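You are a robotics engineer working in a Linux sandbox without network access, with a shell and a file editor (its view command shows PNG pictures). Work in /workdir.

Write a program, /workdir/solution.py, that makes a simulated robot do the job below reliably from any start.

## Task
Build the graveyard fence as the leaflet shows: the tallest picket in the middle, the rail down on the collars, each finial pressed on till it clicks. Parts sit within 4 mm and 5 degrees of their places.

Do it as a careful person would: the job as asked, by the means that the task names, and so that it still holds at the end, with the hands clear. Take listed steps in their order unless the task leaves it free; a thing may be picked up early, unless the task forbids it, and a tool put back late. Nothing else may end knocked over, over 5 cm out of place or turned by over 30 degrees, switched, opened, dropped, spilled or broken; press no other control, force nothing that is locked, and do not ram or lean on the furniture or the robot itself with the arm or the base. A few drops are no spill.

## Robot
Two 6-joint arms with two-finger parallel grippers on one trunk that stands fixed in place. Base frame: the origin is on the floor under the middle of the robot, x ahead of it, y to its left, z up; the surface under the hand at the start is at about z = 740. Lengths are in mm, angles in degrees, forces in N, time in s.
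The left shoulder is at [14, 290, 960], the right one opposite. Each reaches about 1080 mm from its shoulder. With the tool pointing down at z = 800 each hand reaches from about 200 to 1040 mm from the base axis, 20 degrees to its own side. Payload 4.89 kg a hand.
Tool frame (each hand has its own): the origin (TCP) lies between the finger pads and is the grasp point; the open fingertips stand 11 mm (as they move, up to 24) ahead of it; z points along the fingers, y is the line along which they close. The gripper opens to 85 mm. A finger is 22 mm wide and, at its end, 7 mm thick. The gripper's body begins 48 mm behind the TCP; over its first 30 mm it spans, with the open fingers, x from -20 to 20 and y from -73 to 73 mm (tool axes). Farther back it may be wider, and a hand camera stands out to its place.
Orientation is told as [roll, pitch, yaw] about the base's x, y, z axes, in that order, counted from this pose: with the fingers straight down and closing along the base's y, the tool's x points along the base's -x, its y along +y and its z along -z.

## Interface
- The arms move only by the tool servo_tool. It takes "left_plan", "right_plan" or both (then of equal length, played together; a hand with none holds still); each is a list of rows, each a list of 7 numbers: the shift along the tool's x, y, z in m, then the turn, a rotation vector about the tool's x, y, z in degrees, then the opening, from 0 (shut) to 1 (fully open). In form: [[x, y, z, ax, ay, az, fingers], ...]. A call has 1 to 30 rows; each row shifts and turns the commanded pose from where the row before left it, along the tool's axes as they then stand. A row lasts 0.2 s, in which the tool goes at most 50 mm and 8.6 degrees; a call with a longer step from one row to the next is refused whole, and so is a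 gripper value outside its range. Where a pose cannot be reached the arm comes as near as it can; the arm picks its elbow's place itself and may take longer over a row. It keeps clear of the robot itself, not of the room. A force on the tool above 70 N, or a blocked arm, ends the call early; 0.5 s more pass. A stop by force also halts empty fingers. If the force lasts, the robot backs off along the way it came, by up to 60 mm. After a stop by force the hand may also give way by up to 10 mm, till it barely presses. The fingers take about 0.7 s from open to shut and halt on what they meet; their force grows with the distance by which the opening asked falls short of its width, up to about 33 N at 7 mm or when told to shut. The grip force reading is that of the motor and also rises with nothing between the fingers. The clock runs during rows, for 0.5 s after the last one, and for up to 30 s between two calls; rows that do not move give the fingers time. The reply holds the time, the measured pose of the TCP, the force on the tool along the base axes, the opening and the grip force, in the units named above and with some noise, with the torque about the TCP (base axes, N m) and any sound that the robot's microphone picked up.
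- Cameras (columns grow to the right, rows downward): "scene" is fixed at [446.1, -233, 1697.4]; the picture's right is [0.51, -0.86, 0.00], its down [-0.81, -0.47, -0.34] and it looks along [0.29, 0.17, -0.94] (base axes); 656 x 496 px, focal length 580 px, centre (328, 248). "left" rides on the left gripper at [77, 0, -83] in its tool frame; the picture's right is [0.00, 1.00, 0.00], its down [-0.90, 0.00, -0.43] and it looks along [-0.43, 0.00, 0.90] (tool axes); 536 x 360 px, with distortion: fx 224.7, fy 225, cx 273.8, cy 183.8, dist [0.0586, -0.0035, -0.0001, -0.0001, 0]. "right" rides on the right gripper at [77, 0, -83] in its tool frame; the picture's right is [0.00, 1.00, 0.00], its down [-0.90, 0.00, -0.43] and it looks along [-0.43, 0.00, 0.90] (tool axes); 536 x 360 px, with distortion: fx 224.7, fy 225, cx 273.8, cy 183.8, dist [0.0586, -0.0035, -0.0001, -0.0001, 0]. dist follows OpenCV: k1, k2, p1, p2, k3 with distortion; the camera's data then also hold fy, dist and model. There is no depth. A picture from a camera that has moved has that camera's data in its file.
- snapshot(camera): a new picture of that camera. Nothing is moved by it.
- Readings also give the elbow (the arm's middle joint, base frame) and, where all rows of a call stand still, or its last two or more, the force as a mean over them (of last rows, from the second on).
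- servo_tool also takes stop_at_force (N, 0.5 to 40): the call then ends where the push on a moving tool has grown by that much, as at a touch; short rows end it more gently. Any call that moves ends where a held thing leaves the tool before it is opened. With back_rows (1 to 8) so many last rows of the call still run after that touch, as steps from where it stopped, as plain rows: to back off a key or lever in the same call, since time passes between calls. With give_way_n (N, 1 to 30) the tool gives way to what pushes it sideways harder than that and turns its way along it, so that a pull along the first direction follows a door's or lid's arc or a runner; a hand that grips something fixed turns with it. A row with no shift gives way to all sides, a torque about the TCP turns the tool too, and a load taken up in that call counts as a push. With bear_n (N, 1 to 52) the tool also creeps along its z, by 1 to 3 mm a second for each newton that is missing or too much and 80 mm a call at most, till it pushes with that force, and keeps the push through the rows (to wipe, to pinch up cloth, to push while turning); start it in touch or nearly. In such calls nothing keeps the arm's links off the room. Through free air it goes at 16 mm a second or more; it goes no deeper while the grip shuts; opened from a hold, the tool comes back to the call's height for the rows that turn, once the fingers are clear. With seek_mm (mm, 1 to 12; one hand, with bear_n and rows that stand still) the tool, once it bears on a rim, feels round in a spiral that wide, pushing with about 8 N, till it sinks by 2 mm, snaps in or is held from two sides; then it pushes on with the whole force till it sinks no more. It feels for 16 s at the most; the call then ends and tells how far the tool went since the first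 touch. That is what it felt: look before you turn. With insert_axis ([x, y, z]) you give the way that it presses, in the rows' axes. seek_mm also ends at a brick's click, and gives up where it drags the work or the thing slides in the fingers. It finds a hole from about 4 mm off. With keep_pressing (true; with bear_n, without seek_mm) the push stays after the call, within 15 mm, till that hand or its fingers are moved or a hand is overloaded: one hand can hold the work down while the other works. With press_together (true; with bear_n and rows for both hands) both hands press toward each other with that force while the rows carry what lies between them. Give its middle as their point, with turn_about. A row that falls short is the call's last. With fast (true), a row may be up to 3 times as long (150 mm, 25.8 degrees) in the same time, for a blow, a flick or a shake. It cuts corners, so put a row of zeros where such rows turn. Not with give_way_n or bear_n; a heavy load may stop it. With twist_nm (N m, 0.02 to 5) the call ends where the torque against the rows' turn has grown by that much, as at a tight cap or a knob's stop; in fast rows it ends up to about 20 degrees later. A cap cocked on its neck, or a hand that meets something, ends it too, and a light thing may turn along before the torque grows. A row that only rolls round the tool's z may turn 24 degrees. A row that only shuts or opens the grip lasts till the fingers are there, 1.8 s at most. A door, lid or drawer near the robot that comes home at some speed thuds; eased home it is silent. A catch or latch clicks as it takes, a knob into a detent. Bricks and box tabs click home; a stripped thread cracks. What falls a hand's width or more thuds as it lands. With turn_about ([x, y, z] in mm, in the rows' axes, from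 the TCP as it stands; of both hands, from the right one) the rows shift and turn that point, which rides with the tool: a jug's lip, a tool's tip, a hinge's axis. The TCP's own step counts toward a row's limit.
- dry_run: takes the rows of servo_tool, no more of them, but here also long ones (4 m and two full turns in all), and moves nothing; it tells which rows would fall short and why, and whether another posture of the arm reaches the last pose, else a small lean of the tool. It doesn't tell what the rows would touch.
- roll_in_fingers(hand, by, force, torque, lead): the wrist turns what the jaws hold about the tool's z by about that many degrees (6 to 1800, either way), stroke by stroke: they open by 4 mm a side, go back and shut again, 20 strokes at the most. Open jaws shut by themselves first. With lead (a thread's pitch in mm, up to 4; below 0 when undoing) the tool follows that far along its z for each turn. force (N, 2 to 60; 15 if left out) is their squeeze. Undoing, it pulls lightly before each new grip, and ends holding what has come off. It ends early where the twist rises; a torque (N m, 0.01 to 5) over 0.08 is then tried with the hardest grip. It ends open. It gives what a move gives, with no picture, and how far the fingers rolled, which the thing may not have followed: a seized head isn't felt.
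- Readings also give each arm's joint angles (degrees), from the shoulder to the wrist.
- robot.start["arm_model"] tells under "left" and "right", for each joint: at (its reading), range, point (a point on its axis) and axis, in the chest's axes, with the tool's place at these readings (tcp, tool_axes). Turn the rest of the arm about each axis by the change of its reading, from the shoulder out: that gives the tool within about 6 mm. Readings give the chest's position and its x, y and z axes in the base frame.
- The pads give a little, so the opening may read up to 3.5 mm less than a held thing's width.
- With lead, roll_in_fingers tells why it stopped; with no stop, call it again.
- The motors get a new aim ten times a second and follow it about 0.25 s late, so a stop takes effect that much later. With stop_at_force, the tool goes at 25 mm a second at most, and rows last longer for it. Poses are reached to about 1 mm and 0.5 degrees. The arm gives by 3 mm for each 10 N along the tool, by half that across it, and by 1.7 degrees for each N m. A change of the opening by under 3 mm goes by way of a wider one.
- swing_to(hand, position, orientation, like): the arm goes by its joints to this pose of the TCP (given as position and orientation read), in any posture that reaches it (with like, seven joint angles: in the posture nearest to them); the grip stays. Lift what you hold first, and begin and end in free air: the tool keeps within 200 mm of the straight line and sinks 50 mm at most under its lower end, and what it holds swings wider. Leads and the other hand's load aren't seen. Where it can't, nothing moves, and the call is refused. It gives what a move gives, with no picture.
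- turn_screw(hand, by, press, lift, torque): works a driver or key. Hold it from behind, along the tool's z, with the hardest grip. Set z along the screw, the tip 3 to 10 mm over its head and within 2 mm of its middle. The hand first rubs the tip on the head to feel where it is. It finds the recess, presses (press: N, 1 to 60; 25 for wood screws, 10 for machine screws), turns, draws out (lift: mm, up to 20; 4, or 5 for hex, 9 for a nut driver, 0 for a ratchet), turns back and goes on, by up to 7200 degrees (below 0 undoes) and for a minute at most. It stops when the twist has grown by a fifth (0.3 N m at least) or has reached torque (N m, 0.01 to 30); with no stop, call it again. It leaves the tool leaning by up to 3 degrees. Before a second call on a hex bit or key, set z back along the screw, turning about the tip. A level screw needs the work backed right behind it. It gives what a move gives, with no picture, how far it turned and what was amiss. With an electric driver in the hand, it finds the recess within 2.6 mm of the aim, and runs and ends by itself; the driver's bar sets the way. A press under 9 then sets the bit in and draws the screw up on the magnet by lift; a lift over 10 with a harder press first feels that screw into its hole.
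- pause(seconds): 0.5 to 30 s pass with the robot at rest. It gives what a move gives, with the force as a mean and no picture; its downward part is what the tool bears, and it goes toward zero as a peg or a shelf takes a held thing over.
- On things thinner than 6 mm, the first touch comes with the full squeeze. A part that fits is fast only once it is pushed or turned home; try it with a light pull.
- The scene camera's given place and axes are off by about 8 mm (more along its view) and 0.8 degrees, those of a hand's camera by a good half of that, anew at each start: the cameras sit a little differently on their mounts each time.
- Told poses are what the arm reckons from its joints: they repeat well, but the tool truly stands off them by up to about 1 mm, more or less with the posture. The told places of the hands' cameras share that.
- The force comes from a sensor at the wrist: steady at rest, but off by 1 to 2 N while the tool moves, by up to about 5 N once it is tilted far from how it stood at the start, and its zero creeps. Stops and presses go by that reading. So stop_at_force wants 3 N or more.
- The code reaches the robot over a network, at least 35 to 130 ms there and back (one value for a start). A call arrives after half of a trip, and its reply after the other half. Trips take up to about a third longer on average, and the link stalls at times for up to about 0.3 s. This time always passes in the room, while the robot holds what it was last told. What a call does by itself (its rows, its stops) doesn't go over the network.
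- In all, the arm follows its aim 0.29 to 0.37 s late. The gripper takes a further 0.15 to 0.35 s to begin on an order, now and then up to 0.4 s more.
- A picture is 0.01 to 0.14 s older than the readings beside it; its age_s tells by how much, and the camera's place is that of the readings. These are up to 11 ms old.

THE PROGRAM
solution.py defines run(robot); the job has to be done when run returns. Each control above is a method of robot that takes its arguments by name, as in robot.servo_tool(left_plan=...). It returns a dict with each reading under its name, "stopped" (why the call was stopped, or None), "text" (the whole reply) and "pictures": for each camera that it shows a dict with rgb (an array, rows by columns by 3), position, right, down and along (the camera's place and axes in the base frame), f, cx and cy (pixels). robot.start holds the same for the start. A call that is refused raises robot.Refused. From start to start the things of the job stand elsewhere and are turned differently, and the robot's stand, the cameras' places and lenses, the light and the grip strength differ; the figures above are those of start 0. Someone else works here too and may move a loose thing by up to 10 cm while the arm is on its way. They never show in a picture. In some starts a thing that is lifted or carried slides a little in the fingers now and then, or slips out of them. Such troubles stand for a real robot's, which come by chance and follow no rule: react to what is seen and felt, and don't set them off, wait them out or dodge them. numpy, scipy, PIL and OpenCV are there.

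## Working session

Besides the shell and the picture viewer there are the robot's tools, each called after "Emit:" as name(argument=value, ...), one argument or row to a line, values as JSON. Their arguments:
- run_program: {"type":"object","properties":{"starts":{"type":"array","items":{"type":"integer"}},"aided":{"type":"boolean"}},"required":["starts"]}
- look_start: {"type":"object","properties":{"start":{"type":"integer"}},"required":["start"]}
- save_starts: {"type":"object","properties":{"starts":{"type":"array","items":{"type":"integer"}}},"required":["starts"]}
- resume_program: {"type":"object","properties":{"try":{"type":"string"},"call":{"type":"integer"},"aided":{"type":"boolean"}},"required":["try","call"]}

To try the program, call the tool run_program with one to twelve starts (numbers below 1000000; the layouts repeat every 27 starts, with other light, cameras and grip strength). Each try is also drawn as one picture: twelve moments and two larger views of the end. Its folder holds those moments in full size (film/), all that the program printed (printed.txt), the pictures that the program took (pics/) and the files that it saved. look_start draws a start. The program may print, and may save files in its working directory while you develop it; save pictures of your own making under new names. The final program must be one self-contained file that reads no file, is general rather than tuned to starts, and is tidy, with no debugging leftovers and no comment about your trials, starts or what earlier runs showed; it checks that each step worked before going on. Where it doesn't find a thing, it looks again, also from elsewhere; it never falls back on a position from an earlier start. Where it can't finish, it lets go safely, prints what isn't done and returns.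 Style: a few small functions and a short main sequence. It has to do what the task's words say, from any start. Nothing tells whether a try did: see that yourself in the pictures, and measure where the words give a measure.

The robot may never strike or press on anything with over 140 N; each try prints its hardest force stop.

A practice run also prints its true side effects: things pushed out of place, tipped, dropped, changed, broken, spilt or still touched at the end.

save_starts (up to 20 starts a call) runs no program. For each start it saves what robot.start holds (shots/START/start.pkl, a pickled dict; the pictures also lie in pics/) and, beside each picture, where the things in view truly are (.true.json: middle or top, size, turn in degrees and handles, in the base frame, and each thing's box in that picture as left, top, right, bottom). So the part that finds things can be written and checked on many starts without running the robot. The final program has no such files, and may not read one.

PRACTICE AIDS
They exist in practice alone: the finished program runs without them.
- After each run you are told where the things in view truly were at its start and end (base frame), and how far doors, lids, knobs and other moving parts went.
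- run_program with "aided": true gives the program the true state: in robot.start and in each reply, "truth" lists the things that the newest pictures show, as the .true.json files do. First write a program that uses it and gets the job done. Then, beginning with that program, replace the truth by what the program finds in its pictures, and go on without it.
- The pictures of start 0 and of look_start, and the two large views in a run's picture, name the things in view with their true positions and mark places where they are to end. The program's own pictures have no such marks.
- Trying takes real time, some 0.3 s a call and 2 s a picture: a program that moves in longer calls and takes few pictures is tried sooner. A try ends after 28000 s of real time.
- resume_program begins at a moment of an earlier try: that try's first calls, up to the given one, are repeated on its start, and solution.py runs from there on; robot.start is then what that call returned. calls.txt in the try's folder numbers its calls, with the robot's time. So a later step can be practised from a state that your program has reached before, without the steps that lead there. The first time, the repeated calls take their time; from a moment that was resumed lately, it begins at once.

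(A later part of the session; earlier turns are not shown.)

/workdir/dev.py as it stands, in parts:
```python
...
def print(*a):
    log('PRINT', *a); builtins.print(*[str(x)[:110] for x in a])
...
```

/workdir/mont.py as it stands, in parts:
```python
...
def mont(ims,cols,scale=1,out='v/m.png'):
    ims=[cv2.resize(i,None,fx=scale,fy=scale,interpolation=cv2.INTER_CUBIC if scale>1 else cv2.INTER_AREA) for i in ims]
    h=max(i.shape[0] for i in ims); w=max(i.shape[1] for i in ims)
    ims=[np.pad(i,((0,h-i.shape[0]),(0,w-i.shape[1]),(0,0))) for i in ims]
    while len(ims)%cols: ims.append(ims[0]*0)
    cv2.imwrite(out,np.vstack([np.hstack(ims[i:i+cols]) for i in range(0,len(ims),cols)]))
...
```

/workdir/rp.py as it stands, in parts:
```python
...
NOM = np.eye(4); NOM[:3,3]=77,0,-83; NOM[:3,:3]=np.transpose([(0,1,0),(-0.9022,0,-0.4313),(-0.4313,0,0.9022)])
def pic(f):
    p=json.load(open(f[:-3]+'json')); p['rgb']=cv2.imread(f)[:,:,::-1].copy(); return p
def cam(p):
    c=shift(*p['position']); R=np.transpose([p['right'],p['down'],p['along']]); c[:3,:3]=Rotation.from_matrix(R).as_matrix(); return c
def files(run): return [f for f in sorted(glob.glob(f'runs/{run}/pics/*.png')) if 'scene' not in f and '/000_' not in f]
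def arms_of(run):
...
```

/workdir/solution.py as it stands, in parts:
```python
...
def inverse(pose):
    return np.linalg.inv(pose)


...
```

Emit:
run_program(
  starts=[1020,1021,1022,1023,1024,1025,1026,1027,1028],
  aided=false,
)

```text
start 1020: the program ran to its end; ended at 654 s after 278 calls; force stops 0; side effects: none; picture: runs/030_start1020/film.png
truly, at the start (base frame, mm): fence sill middle [759.0, 70.0, 760.0], turned 99.0 degrees; short picket middle [531.0, 205.0, 765.0], turned -91.0 degrees; medium picket middle [542.0, 105.0, 765.0], turned -91.0 degrees; tall picket middle [556.0, 255.0, 765.0], turned -91.0 degrees; medium picket middle [543.0, 155.0, 765.0], turned -91.0 degrees; short picket middle [529.0, 55.0, 765.0], turned -91.0 degrees; fence rail middle [615.0, -150.0, 764.0], turned -91.0 degrees; finial middle [480.0, -126.0, 777.0], turned 157.0 degrees; finial middle [517.0, -305.0, 777.0], turned -56.0 degrees; finial middle [453.0, -258.0, 777.0], turned -108.0 degrees; finial middle [663.0, -223.0, 777.0], turned 2.0 degrees; finial middle [569.0, -70.0, 777.0], turned 89.0 degrees; blue jeans middle [620.0, 428.0, 804.0], its own corners (two of the hem, then the upper outer ends) [[576.0, 343.0, 807.0], [552.0, 365.0, 808.0], [715.0, 410.0, 812.0], [713.0, 397.0, 819.0]], the middle of its top edge [721.0, 519.0, 809.0], 25% lying open; parts board middle [552.0, -10.0, 752.0], turned -91.0 degrees; folded blue jeans middle [611.0, 429.0, 779.0], turned -89.0 degrees; orange t-shirt middle [601.0, -472.0, 793.0], its own corners (two of the hem, then the upper outer ends) [[722.0, -451.0, 795.0], [718.0, -516.0, 790.0], [631.0, -543.0, 791.0], [636.0, -400.0, 793.0]], the middle of its top edge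 [727.0, -472.0, 789.0], 27% lying open
truly, at the end (base frame, mm): fence sill middle [759.0, 70.0, 760.0], turned 99.0 degrees; short picket middle [779.0, -61.0, 831.0], turned -86.0 degrees; medium picket middle [769.0, 5.0, 844.0], turned -75.0 degrees; tall picket middle [759.0, 70.0, 856.0], turned -99.0 degrees; medium picket middle [749.0, 135.0, 844.0], turned -86.0 degrees; short picket middle [739.0, 200.0, 831.0], turned -74.0 degrees; fence rail middle [759.0, 70.0, 864.0], turned -81.0 degrees; finial middle [749.0, 135.0, 951.0], turned -174.0 degrees; finial middle [769.0, 5.0, 951.0], turned -5.0 degrees; finial middle [760.0, 70.0, 976.0], turned -70.0 degrees; finial middle [779.0, -61.0, 926.0], turned 18.0 degrees; finial middle [739.0, 200.0, 926.0], turned 115.0 degrees; orange t-shirt middle [601.0, -472.0, 793.0], its own corners (two of the hem, then the upper outer ends) [[722.0, -451.0, 795.0], [718.0, -516.0, 790.0], [631.0, -543.0, 791.0], [636.0, -400.0, 793.0]], the middle of its top edge [727.0, -472.0, 789.0], 27% lying open; parts board middle [552.0, -10.0, 752.0], turned -91.0 degrees; folded orange t-shirt middle [611.0, -478.0, 771.0], turned -89.0 degrees; folded orange t-shirt middle [619.0, -473.0, 750.0], turned -91.0 degrees
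Setback: stopped in row 6 (right hand): the held thing left the tool; the commanded pose is now the measured one
The fence is built.

start 1021: the program ran to its end; ended at 498 s after 244 calls; force stops 0; side effects: none; picture: runs/030_start1021/film.png
truly, at the start (base frame, mm): fence sill middle [766.0, 17.0, 760.0], turned -94.0 degrees; short picket middle [544.0, 216.0, 765.0], turned -92.0 degrees; medium picket middle [553.0, 115.0, 765.0], turned -92.0 degrees; tall picket middle [570.0, 265.0, 765.0], turned -92.0 degrees; medium picket middle [555.0, 165.0, 765.0], turned -92.0 degrees; short picket middle [539.0, 66.0, 765.0], turned -92.0 degrees; fence rail middle [621.0, -141.0, 764.0], turned -92.0 degrees; finial middle [575.0, -191.0, 777.0], turned 69.0 degrees; finial middle [570.0, -126.0, 777.0], turned -15.0 degrees; finial middle [563.0, -252.0, 777.0], turned 38.0 degrees; finial middle [560.0, -75.0, 777.0], turned 133.0 degrees; finial middle [473.0, -194.0, 777.0], turned 10.0 degrees; orange t-shirt middle [602.0, -471.0, 793.0], its own corners (two of the hem, then the upper outer ends) [[722.0, -451.0, 795.0], [718.0, -516.0, 790.0], [631.0, -542.0, 791.0], [636.0, -400.0, 793.0]], the middle of its top edge [727.0, -472.0, 789.0], 27% lying open; folded orange t-shirt middle [611.0, -478.0, 771.0], turned -89.0 degrees; folded orange t-shirt middle [619.0, -473.0, 750.0], turned -91.0 degrees; parts board middle [561.0, 0.0, 752.0], turned -92.0 degrees
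truly, at the end (base frame, mm): fence sill middle [766.0, 17.0, 760.0], turned -94.0 degrees; short picket middle [757.0, -114.0, 831.0], turned -99.0 degrees; medium picket middle [770.0, 83.0, 844.0], turned -101.0 degrees; tall picket middle [766.0, 17.0, 856.0], turned -112.0 degrees; medium picket middle [762.0, -49.0, 844.0], turned -100.0 degrees; short picket middle [775.0, 149.0, 831.0], turned -87.0 degrees; fence rail middle [766.0, 17.0, 864.0], turned -94.0 degrees; finial middle [770.0, 83.0, 951.0], turned 71.0 degrees; finial middle [762.0, -49.0, 951.0], turned -14.0 degrees; finial middle [757.0, -114.0, 926.0], turned 52.0 degrees; finial middle [775.0, 149.0, 926.0], turned 161.0 degrees; finial middle [767.0, 17.0, 976.0], turned 37.0 degrees; orange t-shirt middle [602.0, -471.0, 793.0], its own corners (two of the hem, then the upper outer ends) [[722.0, -451.0, 795.0], [718.0, -516.0, 790.0], [631.0, -542.0, 791.0], [636.0, -400.0, 793.0]], the middle of its top edge [727.0, -472.0, 789.0], 27% lying open; parts board middle [561.0, 0.0, 752.0], turned -92.0 degrees; folded orange t-shirt middle [611.0, -478.0, 771.0], turned -89.0 degrees; folded orange t-shirt middle [619.0, -473.0, 750.0], turned -91.0 degrees
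The fence is built.

start 1022: the program ran to its end; ended at 2693 s after 997 calls; force stops 0; side effects: fence finial4 on the floor; picture: runs/030_start1022/film.png
truly, at the start (base frame, mm): fence sill middle [830.0, -123.0, 760.0], turned -89.0 degrees; short picket middle [580.0, 95.0, 765.0], turned -90.0 degrees; medium picket middle [593.0, -5.0, 765.0], turned -90.0 degrees; tall picket middle [605.0, 145.0, 765.0], turned -90.0 degrees; medium picket middle [593.0, 45.0, 765.0], turned -90.0 degrees; short picket middle [581.0, -55.0, 765.0], turned -90.0 degrees; fence rail middle [702.0, -213.0, 764.0], turned 89.0 degrees; finial middle [565.0, -360.0, 777.0], turned -78.0 degrees; finial middle [619.0, -196.0, 777.0], turned -98.0 degrees; finial middle [497.0, -465.0, 768.0], turned 106.0 degrees; finial middle [548.0, -408.0, 777.0], turned -27.0 degrees; finial middle [509.0, -298.0, 777.0], turned -71.0 degrees; orange t-shirt middle [652.0, -571.0, 793.0], its own corners (two of the hem, then the upper outer ends) [[772.0, -551.0, 795.0], [768.0, -616.0, 790.0], [681.0, -642.0, 791.0], [686.0, -500.0, 793.0]], the middle of its top edge [777.0, -572.0, 789.0], 27% lying open; blue jeans middle [670.0, 329.0, 804.0], its own corners (two of the hem, then the upper outer ends) [[626.0, 243.0, 807.0], [602.0, 266.0, 808.0], [765.0, 310.0, 812.0], [763.0, 297.0, 819.0]], the middle of its top edge [771.0, 419.0, 809.0], 25% lying open; folded orange t-shirt middle [661.0, -578.0, 771.0], turned -89.0 degrees; folded blue jeans middle [661.0, 329.0, 779.0], turned -89.0 degrees
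truly, at the end (base frame, mm): fence sill middle [830.0, -123.0, 760.0], turned -89.0 degrees; short picket middle [827.0, 9.0, 831.0], turned -94.0 degrees; medium picket middle [831.0, -189.0, 844.0], turned -94.0 degrees; tall picket middle [830.0, -123.0, 856.0], turned -120.0 degrees; medium picket middle [829.0, -57.0, 844.0], turned -108.0 degrees; short picket middle [833.0, -255.0, 832.0], turned -82.0 degrees; fence rail middle [831.0, -123.0, 864.0], turned 91.0 degrees; finial middle [829.0, -57.0, 951.0], turned -96.0 degrees; finial middle [827.0, 9.0, 926.0], turned -91.0 degrees; finial middle [833.0, -255.0, 926.0], turned 173.0 degrees; finial middle [831.0, -189.0, 951.0], turned 18.0 degrees; orange t-shirt middle [652.0, -571.0, 793.0], its own corners (two of the hem, then the upper outer ends) [[772.0, -551.0, 795.0], [768.0, -616.0, 790.0], [681.0, -642.0, 791.0], [686.0, -500.0, 793.0]], the middle of its top edge [777.0, -572.0, 789.0], 27% lying open; folded orange t-shirt middle [661.0, -578.0, 771.0], turned -89.0 degrees; folded orange t-shirt middle [670.0, -573.0, 750.0], turned -91.0 degrees; blue jeans middle [670.0, 329.0, 804.0], its own corners (two of the hem, then the upper outer ends) [[626.0, 243.0, 807.0], [602.0, 266.0, 808.0], [765.0, 310.0, 812.0], [763.0, 297.0, 819.0]], the middle of its top edge [771.0, 419.0, 809.0], 25% lying open
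Setback: stopped in row 6 (right hand): the held thing left the tool; the commanded pose is now the measured one
Setback: no finial is in sight
Setback: no finial is in sight
Setback: no finial is in sight
Setback: no finial is in sight
Setback: no finial is in sight
Setback: no finial is in sight
Setback: no finial is in sight
Setback: no finial is in sight
Setback: no finial is in sight
Setback: no finial is in sight
Setback: no finial is in sight
Setback: no finial is in sight
Setback: no finial is in sight
Setback: no finial is in sight
Not done: finial at hole 3

start 1023: the program ran to its end; ended at 510 s after 247 calls; force stops 0; side effects: none; picture: runs/030_start1023/film.png
truly, at the start (base frame, mm): fence sill middle [878.0, -163.0, 760.0], turned 86.0 degrees; short picket middle [654.0, 102.0, 765.0], turned -88.0 degrees; medium picket middle [669.0, 3.0, 765.0], turned -88.0 degrees; tall picket middle [677.0, 153.0, 765.0], turned -88.0 degrees; medium picket middle [668.0, 53.0, 765.0], turned -88.0 degrees; short picket middle [658.0, -48.0, 765.0], turned -88.0 degrees; fence rail middle [752.0, -232.0, 764.0], turned -92.0 degrees; finial middle [582.0, -351.0, 777.0], turned 178.0 degrees; finial middle [632.0, -294.0, 777.0], turned -110.0 degrees; finial middle [687.0, -158.0, 777.0], turned -103.0 degrees; finial middle [699.0, -363.0, 777.0], turned -124.0 degrees; finial middle [522.0, -117.0, 768.0], turned -65.0 degrees; blue jeans middle [720.0, 329.0, 804.0], its own corners (two of the hem, then the upper outer ends) [[676.0, 243.0, 807.0], [652.0, 266.0, 808.0], [815.0, 310.0, 812.0], [813.0, 297.0, 819.0]], the middle of its top edge [821.0, 419.0, 809.0], 25% lying open; parts board middle [683.0, -112.0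, 752.0], turned -88.0 degrees; folded blue jeans middle [711.0, 329.0, 779.0], turned -89.0 degrees; orange t-shirt middle [702.0, -571.0, 793.0], its own corners (two of the hem, then the upper outer ends) [[822.0, -551.0, 795.0], [818.0, -616.0, 790.0], [731.0, -642.0, 791.0], [736.0, -500.0, 793.0]], the middle of its top edge [827.0, -572.0, 789.0], 27% lying open
truly, at the end (base frame, mm): fence sill middle [878.0, -163.0, 760.0], turned 86.0 degrees; short picket middle [886.0, -31.0, 831.0], turned -112.0 degrees; medium picket middle [882.0, -97.0, 844.0], turned -111.0 degrees; tall picket middle [878.0, -163.0, 857.0], turned -123.0 degrees; medium picket middle [873.0, -229.0, 844.0], turned -101.0 degrees; short picket middle [868.0, -294.0, 831.0], turned -87.0 degrees; fence rail middle [877.0, -163.0, 864.0], turned 86.0 degrees; finial middle [886.0, -31.0, 926.0], turned -155.0 degrees; finial middle [882.0, -97.0, 951.0], turned -94.0 degrees; finial middle [873.0, -229.0, 951.0], turned -99.0 degrees; finial middle [868.0, -294.0, 926.0], turned -109.0 degrees; finial middle [878.0, -163.0, 976.0], turned -73.0 degrees; parts board middle [683.0, -112.0, 752.0], turned -88.0 degrees
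The fence is built.

start 1024: the program ran to its end; ended at 519 s after 248 calls; force stops 0; side effects: none; picture: runs/030_start1024/film.png
truly, at the start (base frame, mm): fence sill middle [776.0, -182.0, 760.0], turned -96.0 degrees; short picket middle [540.0, 65.0, 765.0], turned -91.0 degrees; medium picket middle [551.0, -35.0, 765.0], turned -91.0 degrees; tall picket middle [566.0, 115.0, 765.0], turned -91.0 degrees; medium picket middle [552.0, 15.0, 765.0], turned -91.0 degrees; short picket middle [538.0, -85.0, 765.0], turned -91.0 degrees; fence rail middle [623.0, -290.0, 764.0], turned -91.0 degrees; finial middle [468.0, -170.0, 777.0], turned -169.0 degrees; finial middle [447.0, -351.0, 777.0], turned 15.0 degrees; finial middle [562.0, -214.0, 777.0], turned -56.0 degrees; finial middle [416.0, -277.0, 768.0], turned 9.0 degrees; finial middle [549.0, -323.0, 777.0], turned 95.0 degrees; blue jeans middle [620.0, 279.0, 804.0], its own corners (two of the hem, then the upper outer ends) [[576.0, 193.0, 807.0], [552.0, 216.0, 808.0], [715.0, 260.0, 812.0], [713.0, 247.0, 819.0]], the middle of its top edge [721.0, 369.0, 809.0], 25% lying open; folded blue jeans middle [611.0, 279.0, 779.0], turned -89.0 degrees; folded blue jeans middle [617.0, 289.0, 753.0], turned -91.0 degrees; parts board middle [560.0, -150.0, 752.0], turned -91.0 degrees
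truly, at the end (base frame, mm): fence sill middle [776.0, -182.0, 760.0], turned -96.0 degrees; short picket middle [789.0, -51.0, 831.0], turned -103.0 degrees; medium picket middle [769.0, -248.0, 844.0], turned -77.0 degrees; tall picket middle [776.0, -182.0, 856.0], turned -124.0 degrees; medium picket middle [782.0, -116.0, 844.0], turned -113.0 degrees; short picket middle [762.0, -313.0, 831.0], turned -90.0 degrees; fence rail middle [776.0, -181.0, 864.0], turned -96.0 degrees; finial middle [782.0, -116.0, 951.0], turned -154.0 degrees; finial middle [769.0, -248.0, 951.0], turned 101.0 degrees; finial middle [762.0, -313.0, 926.0], turned -67.0 degrees; finial middle [776.0, -182.0, 976.0], turned 81.0 degrees; finial middle [789.0, -51.0, 926.0], turned 120.0 degrees; parts board middle [560.0, -150.0, 752.0], turned -91.0 degrees; blue jeans middle [620.0, 279.0, 804.0], its own corners (two of the hem, then the upper outer ends) [[576.0, 193.0, 807.0], [552.0, 216.0, 808.0], [715.0, 260.0, 812.0], [713.0, 247.0, 819.0]], the middle of its top edge [721.0, 369.0, 809.0], 25% lying open; leaflet middle [957.0, -206.0, 873.0], turned -89.0 degrees
The fence is built.

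start 1025: the program ran to its end; ended at 556 s after 258 calls; force stops 0; side effects: none; picture: runs/030_start1025/film.png
truly, at the start (base frame, mm): fence sill middle [805.0, -212.0, 760.0], turned -84.0 degrees; short picket middle [580.0, 95.0, 765.0], turned -90.0 degrees; medium picket middle [593.0, -5.0, 765.0], turned -90.0 degrees; tall picket middle [605.0, 145.0, 765.0], turned -90.0 degrees; medium picket middle [593.0, 45.0, 765.0], turned -90.0 degrees; short picket middle [581.0, -55.0, 765.0], turned -90.0 degrees; fence rail middle [669.0, -259.0, 764.0], turned -90.0 degrees; finial middle [498.0, -189.0, 777.0], turned 49.0 degrees; finial middle [580.0, -218.0, 777.0], turned 116.0 degrees; finial middle [524.0, -121.0, 777.0], turned 39.0 degrees; finial middle [522.0, -328.0, 777.0], turned 46.0 degrees; finial middle [570.0, -395.0, 777.0], turned -128.0 degrees; orange t-shirt middle [652.0, -571.0, 793.0], its own corners (two of the hem, then the upper outer ends) [[772.0, -551.0, 795.0], [768.0, -616.0, 790.0], [681.0, -642.0, 791.0], [686.0, -500.0, 793.0]], the middle of its top edge [777.0, -572.0, 789.0], 27% lying open; folded orange t-shirt middle [661.0, -578.0, 771.0], turned -89.0 degrees; folded orange t-shirt middle [670.0, -573.0, 750.0], turned -91.0 degrees; parts board middle [604.0, -120.0, 752.0], turned -90.0 degrees
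truly, at the end (base frame, mm): fence sill middle [805.0, -212.0, 760.0], turned -84.0 degrees; short picket middle [791.0, -81.0, 831.0], turned -113.0 degrees; medium picket middle [812.0, -278.0, 844.0], turned -89.0 degrees; tall picket middle [805.0, -212.0, 856.0], turned -126.0 degrees; medium picket middle [798.0, -146.0, 844.0], turned -128.0 degrees; short picket middle [819.0, -343.0, 831.0], turned -78.0 degrees; fence rail middle [805.0, -212.0, 864.0], turned 96.0 degrees; finial middle [798.0, -146.0, 951.0], turned 63.0 degrees; finial middle [819.0, -343.0, 926.0], turned 92.0 degrees; finial middle [805.0, -212.0, 976.0], turned -20.0 degrees; finial middle [813.0, -278.0, 951.0], turned 71.0 degrees; finial middle [791.0, -81.0, 926.0], turned -90.0 degrees; parts board middle [604.0, -120.0, 752.0], turned -90.0 degrees; blue jeans middle [670.0, 329.0, 804.0], its own corners (two of the hem, then the upper outer ends) [[626.0, 243.0, 807.0], [602.0, 266.0, 808.0], [765.0, 310.0, 812.0], [763.0, 297.0, 819.0]], the middle of its top edge [771.0, 419.0, 809.0], 25% lying open; orange t-shirt middle [652.0, -571.0, 793.0], its own corners (two of the hem, then the upper outer ends) [[772.0, -551.0, 795.0], [768.0, -616.0, 790.0], [681.0, -642.0, 791.0], [686.0, -500.0, 793.0]], the middle of its top edge [777.0, -572.0, 789.0], 27% lying open
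The fence is built.

start 1026: the program ran to its end; ended at 635 s after 277 calls; force stops 0; side effects: none; picture: runs/030_start1026/film.png
truly, at the start (base frame, mm): fence sill middle [928.0, -131.0, 760.0], turned -88.0 degrees; short picket middle [690.0, 113.0, 765.0], turned -88.0 degrees; medium picket middle [707.0, 14.0, 765.0], turned -88.0 degrees; tall picket middle [713.0, 164.0, 765.0], turned -88.0 degrees; medium picket middle [705.0, 64.0, 765.0], turned -88.0 degrees; short picket middle [697.0, -37.0, 765.0], turned -88.0 degrees; fence rail middle [794.0, -237.0, 764.0], turned -88.0 degrees; finial middle [667.0, -185.0, 777.0], turned -165.0 degrees; finial middle [717.0, -189.0, 777.0], turned -102.0 degrees; finial middle [735.0, -262.0, 777.0], turned 19.0 degrees; finial middle [670.0, -84.0, 777.0], turned 165.0 degrees; finial middle [666.0, -140.0, 777.0], turned 78.0 degrees; orange t-shirt middle [752.0, -571.0, 793.0], its own corners (two of the hem, then the upper outer ends) [[872.0, -550.0, 795.0], [868.0, -616.0, 790.0], [781.0, -642.0, 791.0], [786.0, -500.0, 793.0]], the middle of its top edge [877.0, -572.0, 789.0], 27% lying open; folded orange t-shirt middle [761.0, -578.0, 771.0], turned -89.0 degrees; folded orange t-shirt middle [770.0, -573.0, 750.0], turned -91.0 degrees; blue jeans middle [770.0, 329.0, 804.0], its own corners (two of the hem, then the upper outer ends) [[726.0, 243.0, 807.0], [702.0, 266.0, 808.0], [865.0, 310.0, 812.0], [863.0, 297.0, 819.0]], the middle of its top edge [871.0, 419.0, 809.0], 25% lying open
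truly, at the end (base frame, mm): fence sill middle [928.0, -131.0, 760.0], turned -88.0 degrees; short picket middle [923.0, 1.0, 831.0], turned -94.0 degrees; medium picket middle [926.0, -65.0, 844.0], turned -106.0 degrees; tall picket middle [928.0, -131.0, 856.0], turned -119.0 degrees; medium picket middle [931.0, -197.0, 844.0], turned -106.0 degrees; short picket middle [933.0, -263.0, 831.0], turned -110.0 degrees; fence rail middle [928.0, -131.0, 864.0], turned -88.0 degrees; finial middle [926.0, -65.0, 951.0], turned 145.0 degrees; finial middle [933.0, -263.0, 926.0], turned -87.0 degrees; finial middle [923.0, 1.0, 926.0], turned 40.0 degrees; finial middle [928.0, -131.0, 976.0], turned -174.0 degrees; finial middle [931.0, -197.0, 951.0], turned 39.0 degrees; parts board middle [723.0, -101.0, 752.0], turned -88.0 degrees; leaflet middle [1112.0, -172.0, 873.0], turned -86.0 degrees
Setback: stopped in row 11 (right hand): the held thing left the tool; the commanded pose is now the measured one
The fence is built.

start 1027: the program ran to its end; ended at 553 s after 266 calls; force stops 0; side effects: none; picture: runs/030_start1027/film.png
truly, at the start (base frame, mm): fence sill middle [782.0, -63.0, 760.0], turned -89.0 degrees; short picket middle [566.0, 145.0, 765.0], turned -89.0 degrees; medium picket middle [579.0, 45.0, 765.0], turned -89.0 degrees; tall picket middle [590.0, 195.0, 765.0], turned -89.0 degrees; medium picket middle [579.0, 95.0, 765.0], turned -89.0 degrees; short picket middle [567.0, -5.0, 765.0], turned -89.0 degrees; fence rail middle [657.0, -208.0, 764.0], turned -89.0 degrees; finial middle [602.0, -353.0, 777.0], turned -158.0 degrees; finial middle [881.0, -44.0, 768.0], turned -41.0 degrees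; finial middle [507.0, -262.0, 777.0], turned 58.0 degrees; finial middle [567.0, -119.0, 777.0], turned 40.0 degrees; finial middle [505.0, -342.0, 777.0], turned 178.0 degrees; parts board middle [591.0, -70.0, 752.0], turned -89.0 degrees; blue jeans middle [670.0, 379.0, 804.0], its own corners (two of the hem, then the upper outer ends) [[626.0, 293.0, 807.0], [602.0, 316.0, 808.0], [765.0, 360.0, 812.0], [763.0, 347.0, 819.0]], the middle of its top edge [771.0, 469.0, 809.0], 25% lying open; folded blue jeans middle [661.0, 379.0, 779.0], turned -89.0 degrees; orange t-shirt middle [652.0, -521.0, 793.0], its own corners (two of the hem, then the upper outer ends) [[772.0, -501.0, 795.0], [768.0, -566.0, 790.0], [681.0, -592.0, 791.0], [686.0, -450.0, 793.0]], the middle of its top edge [777.0, -522.0, 789.0], 27% lying open
truly, at the end (base frame, mm): fence sill middle [782.0, -63.0, 760.0], turned -89.0 degrees; short picket middle [785.0, -195.0, 831.0], turned -94.0 degrees; medium picket middle [783.0, -129.0, 844.0], turned -94.0 degrees; tall picket middle [783.0, -63.0, 857.0], turned -119.0 degrees; medium picket middle [781.0, 2.0, 844.0], turned -107.0 degrees; short picket middle [780.0, 68.0, 831.0], turned -84.0 degrees; fence rail middle [782.0, -63.0, 864.0], turned -89.0 degrees; finial middle [780.0, 68.0, 926.0], turned -127.0 degrees; finial middle [783.0, -64.0, 976.0], turned -45.0 degrees; finial middle [781.0, 2.0, 951.0], turned 102.0 degrees; finial middle [785.0, -195.0, 926.0], turned 35.0 degrees; finial middle [783.0, -129.0, 951.0], turned -126.0 degrees; parts board middle [591.0, -70.0, 752.0], turned -89.0 degrees; blue jeans middle [670.0, 379.0, 804.0], its own corners (two of the hem, then the upper outer ends) [[626.0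, 293.0, 807.0], [602.0, 316.0, 808.0], [765.0, 360.0, 812.0], [763.0, 347.0, 819.0]], the middle of its top edge [771.0, 469.0, 809.0], 25% lying open; folded blue jeans middle [661.0, 379.0, 779.0], turned -89.0 degrees
The fence is built.

start 1028: the program ran to its end; ended at 537 s after 250 calls; force stops 0; side effects: none; picture: runs/030_start1028/film.png
truly, at the start (base frame, mm): fence sill middle [817.0, 125.0, 760.0], turned -84.0 degrees; short picket middle [582.0, 258.0, 765.0], turned -91.0 degrees; medium picket middle [593.0, 158.0, 765.0], turned -91.0 degrees; tall picket middle [607.0, 308.0, 765.0], turned -91.0 degrees; medium picket middle [594.0, 208.0, 765.0], turned -91.0 degrees; short picket middle [580.0, 108.0, 765.0], turned -91.0 degrees; fence rail middle [667.0, -96.0, 764.0], turned -91.0 degrees; finial middle [495.0, -180.0, 777.0], turned 17.0 degrees; finial middle [571.0, -9.0, 777.0], turned -84.0 degrees; finial middle [786.0, -128.0, 768.0], turned 38.0 degrees; finial middle [492.0, 8.0, 777.0], turned 77.0 degrees; finial middle [581.0, -241.0, 777.0], turned -37.0 degrees; blue jeans middle [670.0, 478.0, 804.0], its own corners (two of the hem, then the upper outer ends) [[626.0, 393.0, 807.0], [602.0, 415.0, 808.0], [765.0, 460.0, 812.0], [763.0, 447.0, 819.0]], the middle of its top edge [771.0, 569.0, 809.0], 25% lying open; folded blue jeans middle [661.0, 479.0, 779.0], turned -89.0 degrees; folded blue jeans middle [667.0, 489.0, 753.0], turned -91.0 degrees; parts board middle [603.0, 43.0, 752.0], turned -91.0 degrees
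truly, at the end (base frame, mm): fence sill middle [817.0, 125.0, 760.0], turned -84.0 degrees; short picket middle [830.0, -6.0, 831.0], turned -90.0 degrees; medium picket middle [810.0, 191.0, 844.0], turned -79.0 degrees; tall picket middle [817.0, 125.0, 856.0], turned -103.0 degrees; medium picket middle [824.0, 60.0, 844.0], turned -89.0 degrees; short picket middle [803.0, 256.0, 831.0], turned -79.0 degrees; fence rail middle [817.0, 125.0, 864.0], turned -84.0 degrees; finial middle [817.0, 125.0, 976.0], turned 40.0 degrees; finial middle [810.0, 191.0, 951.0], turned -73.0 degrees; finial middle [824.0, 60.0, 951.0], turned 50.0 degrees; finial middle [803.0, 256.0, 926.0], turned 100.0 degrees; finial middle [830.0, -7.0, 926.0], turned -11.0 degrees; parts board middle [603.0, 43.0, 752.0], turned -91.0 degrees; orange t-shirt middle [651.0, -422.0, 793.0], its own corners (two of the hem, then the upper outer ends) [[772.0, -401.0, 795.0], [768.0, -466.0, 790.0], [681.0, -493.0, 791.0], [686.0, -350.0, 793.0]], the middle of its top edge [777.0, -422.0, 789.0], 27% lying open; folded orange t-shirt middle [661.0, -428.0, 771.0], turned -89.0 degrees; blue jeans middle [670.0, 478.0, 804.0], its own corners (two of the hem, then the upper outer ends) [[626.0, 393.0, 807.0], [602.0, 415.0, 808.0], [765.0, 460.0, 812.0], [763.0, 447.0, 819.0]], the middle of its top edge [771.0, 569.0, 809.0], 25% lying open
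The fence is built.
```

```bash
cd /workdir && cmp solution.py final_v2.py && echo same; python3 - <<'EOF'
from rp import *
for run in '030_start1022','030_start1020','030_start1026':
    F=files(run); P=[(os.path.basename(f),cam(pic(f))@inverse(NOM)) for f in F[:100]]
    k=[i for i,(n,T) in enumerate(P) if i>7 and 'left' in n and abs(T[2,3]-1070)<4][0]
    print(run,k)
    for n,T in P[k-3:k+1]: print('  ',n,T[:3,3].round(),T[:3,2])
EOF
```

```text
same
030_start1022 34
   1003_right.png [ 543. -382. 1069.] [ 0. -0. -1.]
   1005_right.png [ 522.  -91. 1070.] [ 0.  0. -1.]
   1007_right.png [ 758. -146. 1198.] [ 0.48  0.14 -0.87]
   1010_left.png [ 478.  214. 1070.] [-0. -0. -1.]
030_start1020 48
   162_right.png [662. 179. 866.] [ 0.82  0.22 -0.53]
   165_right.png [ 611. -269.  860.] [ 0.05  0.08 -1.  ]
   169_right.png [ 614. -263.  783.] [ 0.04  0.06 -1.  ]
   179_left.png [ 485.  261. 1069.] [-0.  0. -1.]
030_start1026 58
   208_right.png [ 885.  -13. 1002.] [ 0.4   0.14 -0.91]
   210_right.png [ 675. -189.  857.] [ 0.42  0.   -0.91]
   213_right.png [ 708. -189.  784.] [ 0.42  0.   -0.91]
   224_left.png [ 486.  258. 1069.] [-0.  0. -1.]
```

```bash
cd /workdir && sed -i "s#sorted(glob.glob(f'runs/{run}/pics/\*.png'))#sorted(glob.glob(f'runs/{run}/pics/*.png'),key=lambda f:int(os.path.basename(f).split('_')[0]))#" rp.py && python3 - <<'EOF'
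from rp import *
run='030_start1022'
F=files(run); P=[(os.path.basename(f),cam(pic(f))@inverse(NOM)) for f in F[:100]]
k=[i for i,(n,T) in enumerate(P) if i>7 and 'left' in n and abs(T[2,3]-1070)<4][0]
for n,T in P[k-4:k+1]: print('  ',n,T[:3,3].round(),T[:3,2])
C=[l.split() for l in open(f'runs/{run}/calls.txt')]; S=[i for i,c in enumerate(C) if c[3]=='snapshot']
print([(c[0],c[1],c[3][:4]) for c in C[S[k-2]:S[k]+1]])
mont([cv2.imread(f) for f in (F[k-2],F[k-1],F[k+5],F[k+6])],2,1)
EOF
```

```text
   200_right.png [821.   6. 979.] [ 0.4   0.14 -0.91]
   206_right.png [ 789.   -5. 1002.] [ 0.39  0.13 -0.91]
   209_right.png [ 471. -282.  857.] [ 0.39 -0.17 -0.91]
   212_right.png [ 503. -295.  784.] [ 0.38 -0.17 -0.91]
   222_left.png [ 487.  258. 1070.] [ 0. -0. -1.]
[('177', '397.6', 'snap'), ('178', '399.2', 'serv'), ('179', '401.5', 'serv'), ('180', '401.6', 'snap'), ('181', '402.9', 'serv'), ('182', '404.2', 'serv'), ('183', '406.5', 'serv'), ('184', '407.9', 'serv'), ('185', '409.6', 'serv'), ('186', '413.9', 'serv'), ('187', '417.4', 'serv'), ('188', '419.0', 'serv'), ('189', '419.0', 'snap')]
```

View /workdir/v/m.png

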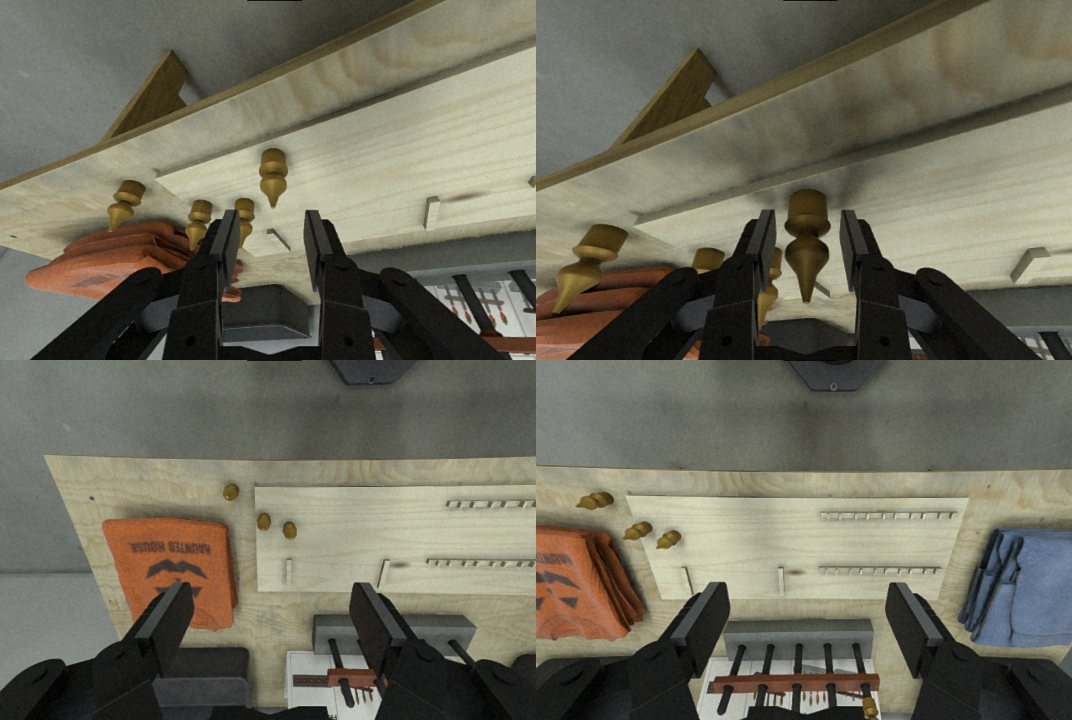

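```bash
cd /workdir; ls; wc -l src/*; cat build.sh; cat src/a_head.py
```

```text
base.py
build.sh
cand_v2.py
col.py
collect.py
dev.py
drop.py
final_v1.py
final_v2.py
geo.py
kin.py
lay.py
lg.sh
mkres.py
mont.py
move.py
pics
resume.py
rp.py
runs
shots
sol.py
sol_old.py
solution.py
src
src_011
src_022
src_025
start0
t1.py
t10.py
t11.py
t12.py
t13.py
t14.py
t15.py
t16.py
t17.py
t18.py
t19.py
t2.py
t20.py
t21.py
t22.py
t23.py
t24.py
t25.py
t26.py
t27.py
t28.py
t29.py
t3.py
t30.py
t31.py
t32.py
t33.py
t34.py
t35.py
t36.py
t37.py
t38.py
t39.py
t4.py
t40.py
t5.py
t6.py
t7.py
t8.py
t9.py
tv.py
v
  121 src/a_head.py
  149 src/b_arm.py
   94 src/c_parts.py
  188 src/d_see.py
  135 src/e_find.py
  173 src/f_plan.py
  200 src/g_bench.py
  281 src/h_act.py
 1341 total
#!/bin/sh
cd /workdir && cat src/*.py > sol.py && python3 -c "import sol" && case "$1" in final) cp sol.py solution.py;; resume) cat sol.py dev.py resume.py > solution.py;; move) cat sol.py dev.py move.py > solution.py;; drop) cat sol.py dev.py drop.py > solution.py;; *) cat sol.py dev.py > solution.py;; esac
"""Builds the graveyard fence: pickets into the sill, the rail over them, the finials on top.

Lengths are in mm and angles in degrees. Poses are 4 x 4 matrices in the base frame. The hand
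cameras are calibrated on the sill; every part is then located by fitting its outline to the
pictures, on the table and again in the fingers. When a check fails, the table is surveyed anew
and the work goes on from what is seen.
"""
from contextlib import suppress
from dataclasses import dataclass
from functools import cached_property, lru_cache
from itertools import product
from operator import itemgetter

import cv2
import numpy as np
from scipy.ndimage import maximum_filter
from scipy.optimize import linear_sum_assignment
from scipy.spatial import ConvexHull, KDTree
from scipy.spatial.transform import Rotation

TABLE_Z = 740.0
BOARD_Z = 749.0
RACK_Z = 765.0
SILL = (340.0, 89.0, 40.0)
RAIL = (320.0, 32.0, 14.0)
PITCH = 66.0
HOLE_DEPTH = 31.5
PICKET_LENGTH = {"tall picket": 215.0, "medium picket": 190.0, "short picket": 165.0}
PICKET_FOR_HOLE = {0: "tall picket", -1: "medium picket", 1: "medium picket",
                   -2: "short picket", 2: "short picket"}
STEPS = [*((name, hole) for hole, name in PICKET_FOR_HOLE.items()), ("rail", 0),
         *(("finial", hole) for hole in reversed(PICKET_FOR_HOLE))]
COLLAR_TOP = 108.5
FINIAL_HEIGHT = 56.0
SOCKET_DEPTH = 15.5
FULL_OPENING = 85.0
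ATTEMPTS = 15
UP = np.array([0.0, 0.0, 1.0])
POINT_DOWN = np.diag([-1.0, 1.0, -1.0, 1.0])
by_cost = itemgetter(0)


class Setback(Exception):
    """A step did not work out; it may be tried again after a new look."""


# ---------------------------------------------------------------- geometry

def shift(x=0.0, y=0.0, z=0.0):
    pose = np.eye(4)
    pose[:3, 3] = x, y, z
    return pose


def turn(axes, *degrees):
    pose = np.eye(4)
    pose[:3, :3] = Rotation.from_euler(axes, np.squeeze(degrees), degrees=True).as_matrix()
    return pose


def nudge(step):
    """The pose for a shift and a rotation vector, given as six numbers."""
    pose = shift(*step[:3])
    pose[:3, :3] = Rotation.from_rotvec(step[3:], degrees=True).as_matrix()
    return pose


def gap(start, end):
    """The six numbers that nudge one pose into another, along the first one's axes."""
    between = inverse(start) @ end
    return np.r_[between[:3, 3], Rotation.from_matrix(between[:3, :3]).as_rotvec(degrees=True)]


def apart(start, end):
    """Distance and angle between two poses."""
    step = gap(start, end)
    return length_of(step[:3]), length_of(step[3:])


def inverse(pose):
    return np.linalg.inv(pose)


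def carry(pose, points):
    """Points given in a pose's frame, as seen from outside it."""
    return np.asarray(points, float) @ pose[:3, :3].T + pose[:3, 3]


def raised(pose, height):
    return shift(z=height) @ pose


def on_table(pose):
    """The nearest pose that stands flat on the table."""
    return shift(*pose[:2, 3], TABLE_Z) @ turn("z", heading(pose[:, 0]))


def heading(vector):
    return np.degrees(np.arctan2(vector[1], vector[0]))


def length_of(vectors):
    return np.linalg.norm(vectors, axis=-1)


def unit(vectors):
    return vectors / (length_of(vectors)[..., None] + 1e-12)


def box(x, y, z):
    """Every combination of the given coordinates."""
    return np.array(list(product(x, y, z)), float)


def lathe(*profile, sides=32):
    """Corners of a round body about the z axis, from (height, radius) pairs."""
    angle = np.linspace(0, 2 * np.pi, sides, endpoint=False)
    return np.vstack([np.c_[r * np.cos(angle), r * np.sin(angle), np.full(sides, h)]
                      for h, r in profile])
```

```bash
cd /workdir; cat src/f_plan.py
```

```text
# ---------------------------------------------------------------- planning

ENTRY = {"picket": HOLE_DEPTH, "rail": PICKET_LENGTH["tall picket"] - COLLAR_TOP, "finial": SOCKET_DEPTH}
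PLAY = 12.0
STANDOFF = 80.0
LIFT = 50.0
DETOURS = [(0, 0, 0), (0, 0, 60), (-80, 0, 10), (0, 0, 130), (-100, 0, 110), (0, 0, 220), (-150, 0, 210)]


def wrist_room(arm, tool, obstacles):
    """The least gap between the wrist's housings at a pose of the tool and the board or an obstacle."""
    first, middle, _ = arm.joints(arm.posture(tool))
    axis = np.vstack([carry(first, np.linspace((0, 0, 0), (0, -arm.offset, 0), 7)), middle[:3, 3]])
    return min(obstacles.query(axis, distance_upper_bound=105)[0].min(), axis[:, 2].min() - BOARD_Z) - 60


def clearance(arm, tool, width, obstacles, floor, load=()):
    """The least gap, up to 30 mm, between the hand, wrist or load at a pose and all else.

    The wrist is given 10 mm more, as it dips when the hand tilts to make up for a load that slid."""
    blocks = [*hand_blocks(round(width)), *load]
    corners = np.vstack([block.corners for block in blocks])
    placed = carry(tool, corners)
    near = obstacles.query_ball_point(carry(tool, (0, 0, -70)), 330 if load else 230)
    near = carry(inverse(tool), obstacles.data[near])
    near = near[((near > corners.min(axis=0) - 30) & (near < corners.max(axis=0) + 30)).all(axis=1)]
    return min(30, placed[:, 2].min() - floor, wrist_room(arm, tool, obstacles) - 10,
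               *(block.distance(near).min(initial=30) for block in blocks))


def route(arm, goal, obstacles):
    """Poses that take the hand and its load to a goal, around everything that is known."""
    load = [Block(None, carry(arm.hold, block.corners)) for block in arm.load.blocks] if arm.load else ()
    width, ends = arm.reading("grip_width"), np.array([arm.pose, goal])

    def room(tool):
        if arm.strain(tool) == np.inf:
            return -1
        return clearance(arm, tool, width, obstacles, BOARD_Z + 10, load)

    @lru_cache
    def leg(first, second, wanted):
        """The sweep between two waypoints, if it has the room wanted. Near a tight end, less will do."""
        poses = arm.sweep(*(shift(*detour) @ ends[end] for end, detour in (first, second)))
        needs = (min(wanted, *(spares + 0.15 * length_of(tool[:3, 3] - ends[:, :3, 3]))) for tool in poses)
        return poses if all(room(tool) >= need for tool, need in zip(poses, needs)) else None

    spares = np.array([room(tool) - 2 for tool in ends])
    detours = sorted(product(DETOURS, DETOURS), key=lambda pair: np.abs(pair).sum())
    for wanted, (out, back) in product((22, 8), detours):
        leave, arrive = ((0, DETOURS[0]), (0, out), wanted), ((1, back), (1, DETOURS[0]), wanted)
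        cross = (0, out), (1, back), wanted
        if leg(*leave) and leg(*arrive) and leg(*cross):
            return leg(*leave) + leg(*cross) + leg(*arrive)
    raise Setback(f"no free way for the {arm.side} hand")


@dataclass
class Grasp:
    """A tool pose in a part's frame, the part's width there, and a cost for how little it is liked."""
    cost: float
    pose: np.ndarray
    width: float

    def approach(self, pose):
        """Tool poses from the part at a pose back to where the hand starts."""
        return [pose @ self.pose @ shift(z=-back) for back in (0, 35, STANDOFF)]


def rail_grasps(fetching):
    """From above, across the rail, with the camera looking along it."""
    rolls = (0, -12, 12, -24, 24) if fetching else (0,)
    for out, roll, ahead in product((112, 128, 145, 75, 30), rolls, (18, 21)):
        cost = (out / 150 if fetching else abs(out - 112) / 12) + abs(roll) / 8 + (ahead - 18) / 2
        place = shift(-out, 0, RAIL[2] / 2) @ turn("yx", -4, roll)
        yield Grasp(cost, place @ POINT_DOWN @ shift(z=-ahead), RAIL[1])


def round_grasps(width, heights, leans, aheads):
    """Across a round part, with the hand leaning off its axis. The first values are liked best."""
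    for height, lean, ahead in product(heights, leans, aheads):
        cost = 0.05 * abs(height - heights[0]) + 0.025 * abs(lean - leans[0]) + 0.25 * (ahead - aheads[0])
        yield Grasp(cost, shift(z=height) @ turn("y", -lean) @ POINT_DOWN @ shift(z=-ahead), width)


def lengthwise_grasps(finial):
    """On the foot and the tip of a lying finial that has no room at its sides."""
    tilt = np.degrees(np.arccos(finial.pose[2, 2]))
    plumb = shift(z=FINIAL_HEIGHT / 2) @ turn("y", -tilt) @ POINT_DOWN
    for side, skew, aside, ahead in product((-90, 90), (0, -8, 8), (0, 2, 4, 6), np.arange(5, 14, 1.5)):
        pose = plumb @ turn("ZY", side + skew, -16) @ shift(aside, 0, -ahead)
        yield Grasp(1.2 * aside + abs(skew) / 16 + ahead / 2, pose, FINIAL_HEIGHT)


def grasps(part, fetching):
    """Ways to hold a part, best first. One that is only fetched from a bad spot may be held in more ways."""
    heights, leans = ((132, 35, 152), (90, 110, 130)) if fetching else ((), ())
    if part.kind == "rail":
        ways = [*rail_grasps(fetching)]
    elif part.kind == "picket":
        ways = [*round_grasps(16, (72, 82, 58, *heights), (50, 43, 58, 66, 74, *leans), (15, 18, 20.5))]
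    else:
        ways = [*round_grasps(25, (19,), (25, 12, 38, 0, 50, 62, 75, *leans), (18, 20.5))]
        ways += lengthwise_grasps(part) if fetching and not part.upright else []
    return sorted(ways, key=lambda grasp: grasp.cost)


def likenesses(part, pose, rolls=(0,)):
    """Poses in which a part looks the same as in a given one, each with a cost."""
    if part.kind == "rail":
        return [(abs(roll) / 5, pose @ turn("zx", flip, roll)) for flip, roll in product((0, 180), rolls)]
    if abs(pose[2, 2]) > 0.7:
        return [(0, pose @ turn("z", spin)) for spin in range(0, 360, 12)]
    flat = pose @ turn("z", heading(-pose[2, :3]))
    return [(abs(spin) / 15, flat @ turn("z", spin)) for spin in (0, -12, 12)]


def easiest(arm, poses, grasp, obstacles, floor, rise):
    """Of these poses of a part, the one at which the hand takes or leaves it with most ease."""
    def tools(pose):
        return [*grasp.approach(pose), raised(pose @ grasp.pose, rise)]

    fingers = carry(grasp.pose, np.vstack(hand_boxes(grasp.width) + hand_boxes(grasp.width + PLAY)))
    rated = [(cost + arm.strain(*tools(pose)) + arm.doubt(pose @ grasp.pose), pose) for cost, pose in poses
             if (pose @ grasp.pose)[2, 2] < -0.2 and carry(pose, fingers)[:, 2].min() > floor + 0.5]
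    best = np.inf, None
    for cost, pose in sorted(rated, key=by_cost):
        if cost >= best[0]:
            break
        least = np.inf
        for tool in tools(pose):
            if least > 1.5:
                least = min(least, clearance(arm, tool, grasp.width + PLAY, obstacles, floor - 12))
        if least > 1.5:
            best = min(best, (cost + (max(14 - least, 0) / 5) ** 2, pose), key=by_cost)
    return best


@dataclass
class Plan:
    """How one arm takes a part from a pose and leaves it in another."""
    cost: float
    arm: Arm = None
    part: Part = None
    grasp: Grasp = None
    start: np.ndarray = None
    goal: np.ndarray = None

    def room(self, other):
        """The least gap between the hand and another part, at either end of the move."""
        return min(clearance(self.arm, tool, self.grasp.width + PLAY, KDTree(other.skin), 0)
                   for tool in self.grasp.approach(self.start) + self.grasp.approach(self.goal))


def plan_move(bench, parts, goal, ignoring=(), fetching=False):
    """The easiest way to bring one of these parts to a goal, which it enters from above."""
    best = Plan(np.inf)
    for part in parts:
        obstacles = bench.obstacles(part, *ignoring)
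        floor = TABLE_Z if part.skin[:, 2].min() < (TABLE_Z + BOARD_Z) / 2 else BOARD_Z
        starts, goals = likenesses(part, part.pose), likenesses(part, goal, (0, -3, 3, -6, 6))
        rise = 25 if fetching else ENTRY[part.kind] + 10
        for grasp, arm in product(grasps(part, fetching), bench.arms):
            if grasp.cost >= best.cost:
                break
            taking, start = easiest(arm, starts, grasp, obstacles, floor, LIFT)
            if grasp.cost + taking < best.cost:
                leaving, end = easiest(arm, goals, grasp, obstacles, TABLE_Z, rise)
                if grasp.cost + taking + leaving < best.cost:
                    best = Plan(grasp.cost + taking + leaving, arm, part, grasp, start, end)
    return best
```

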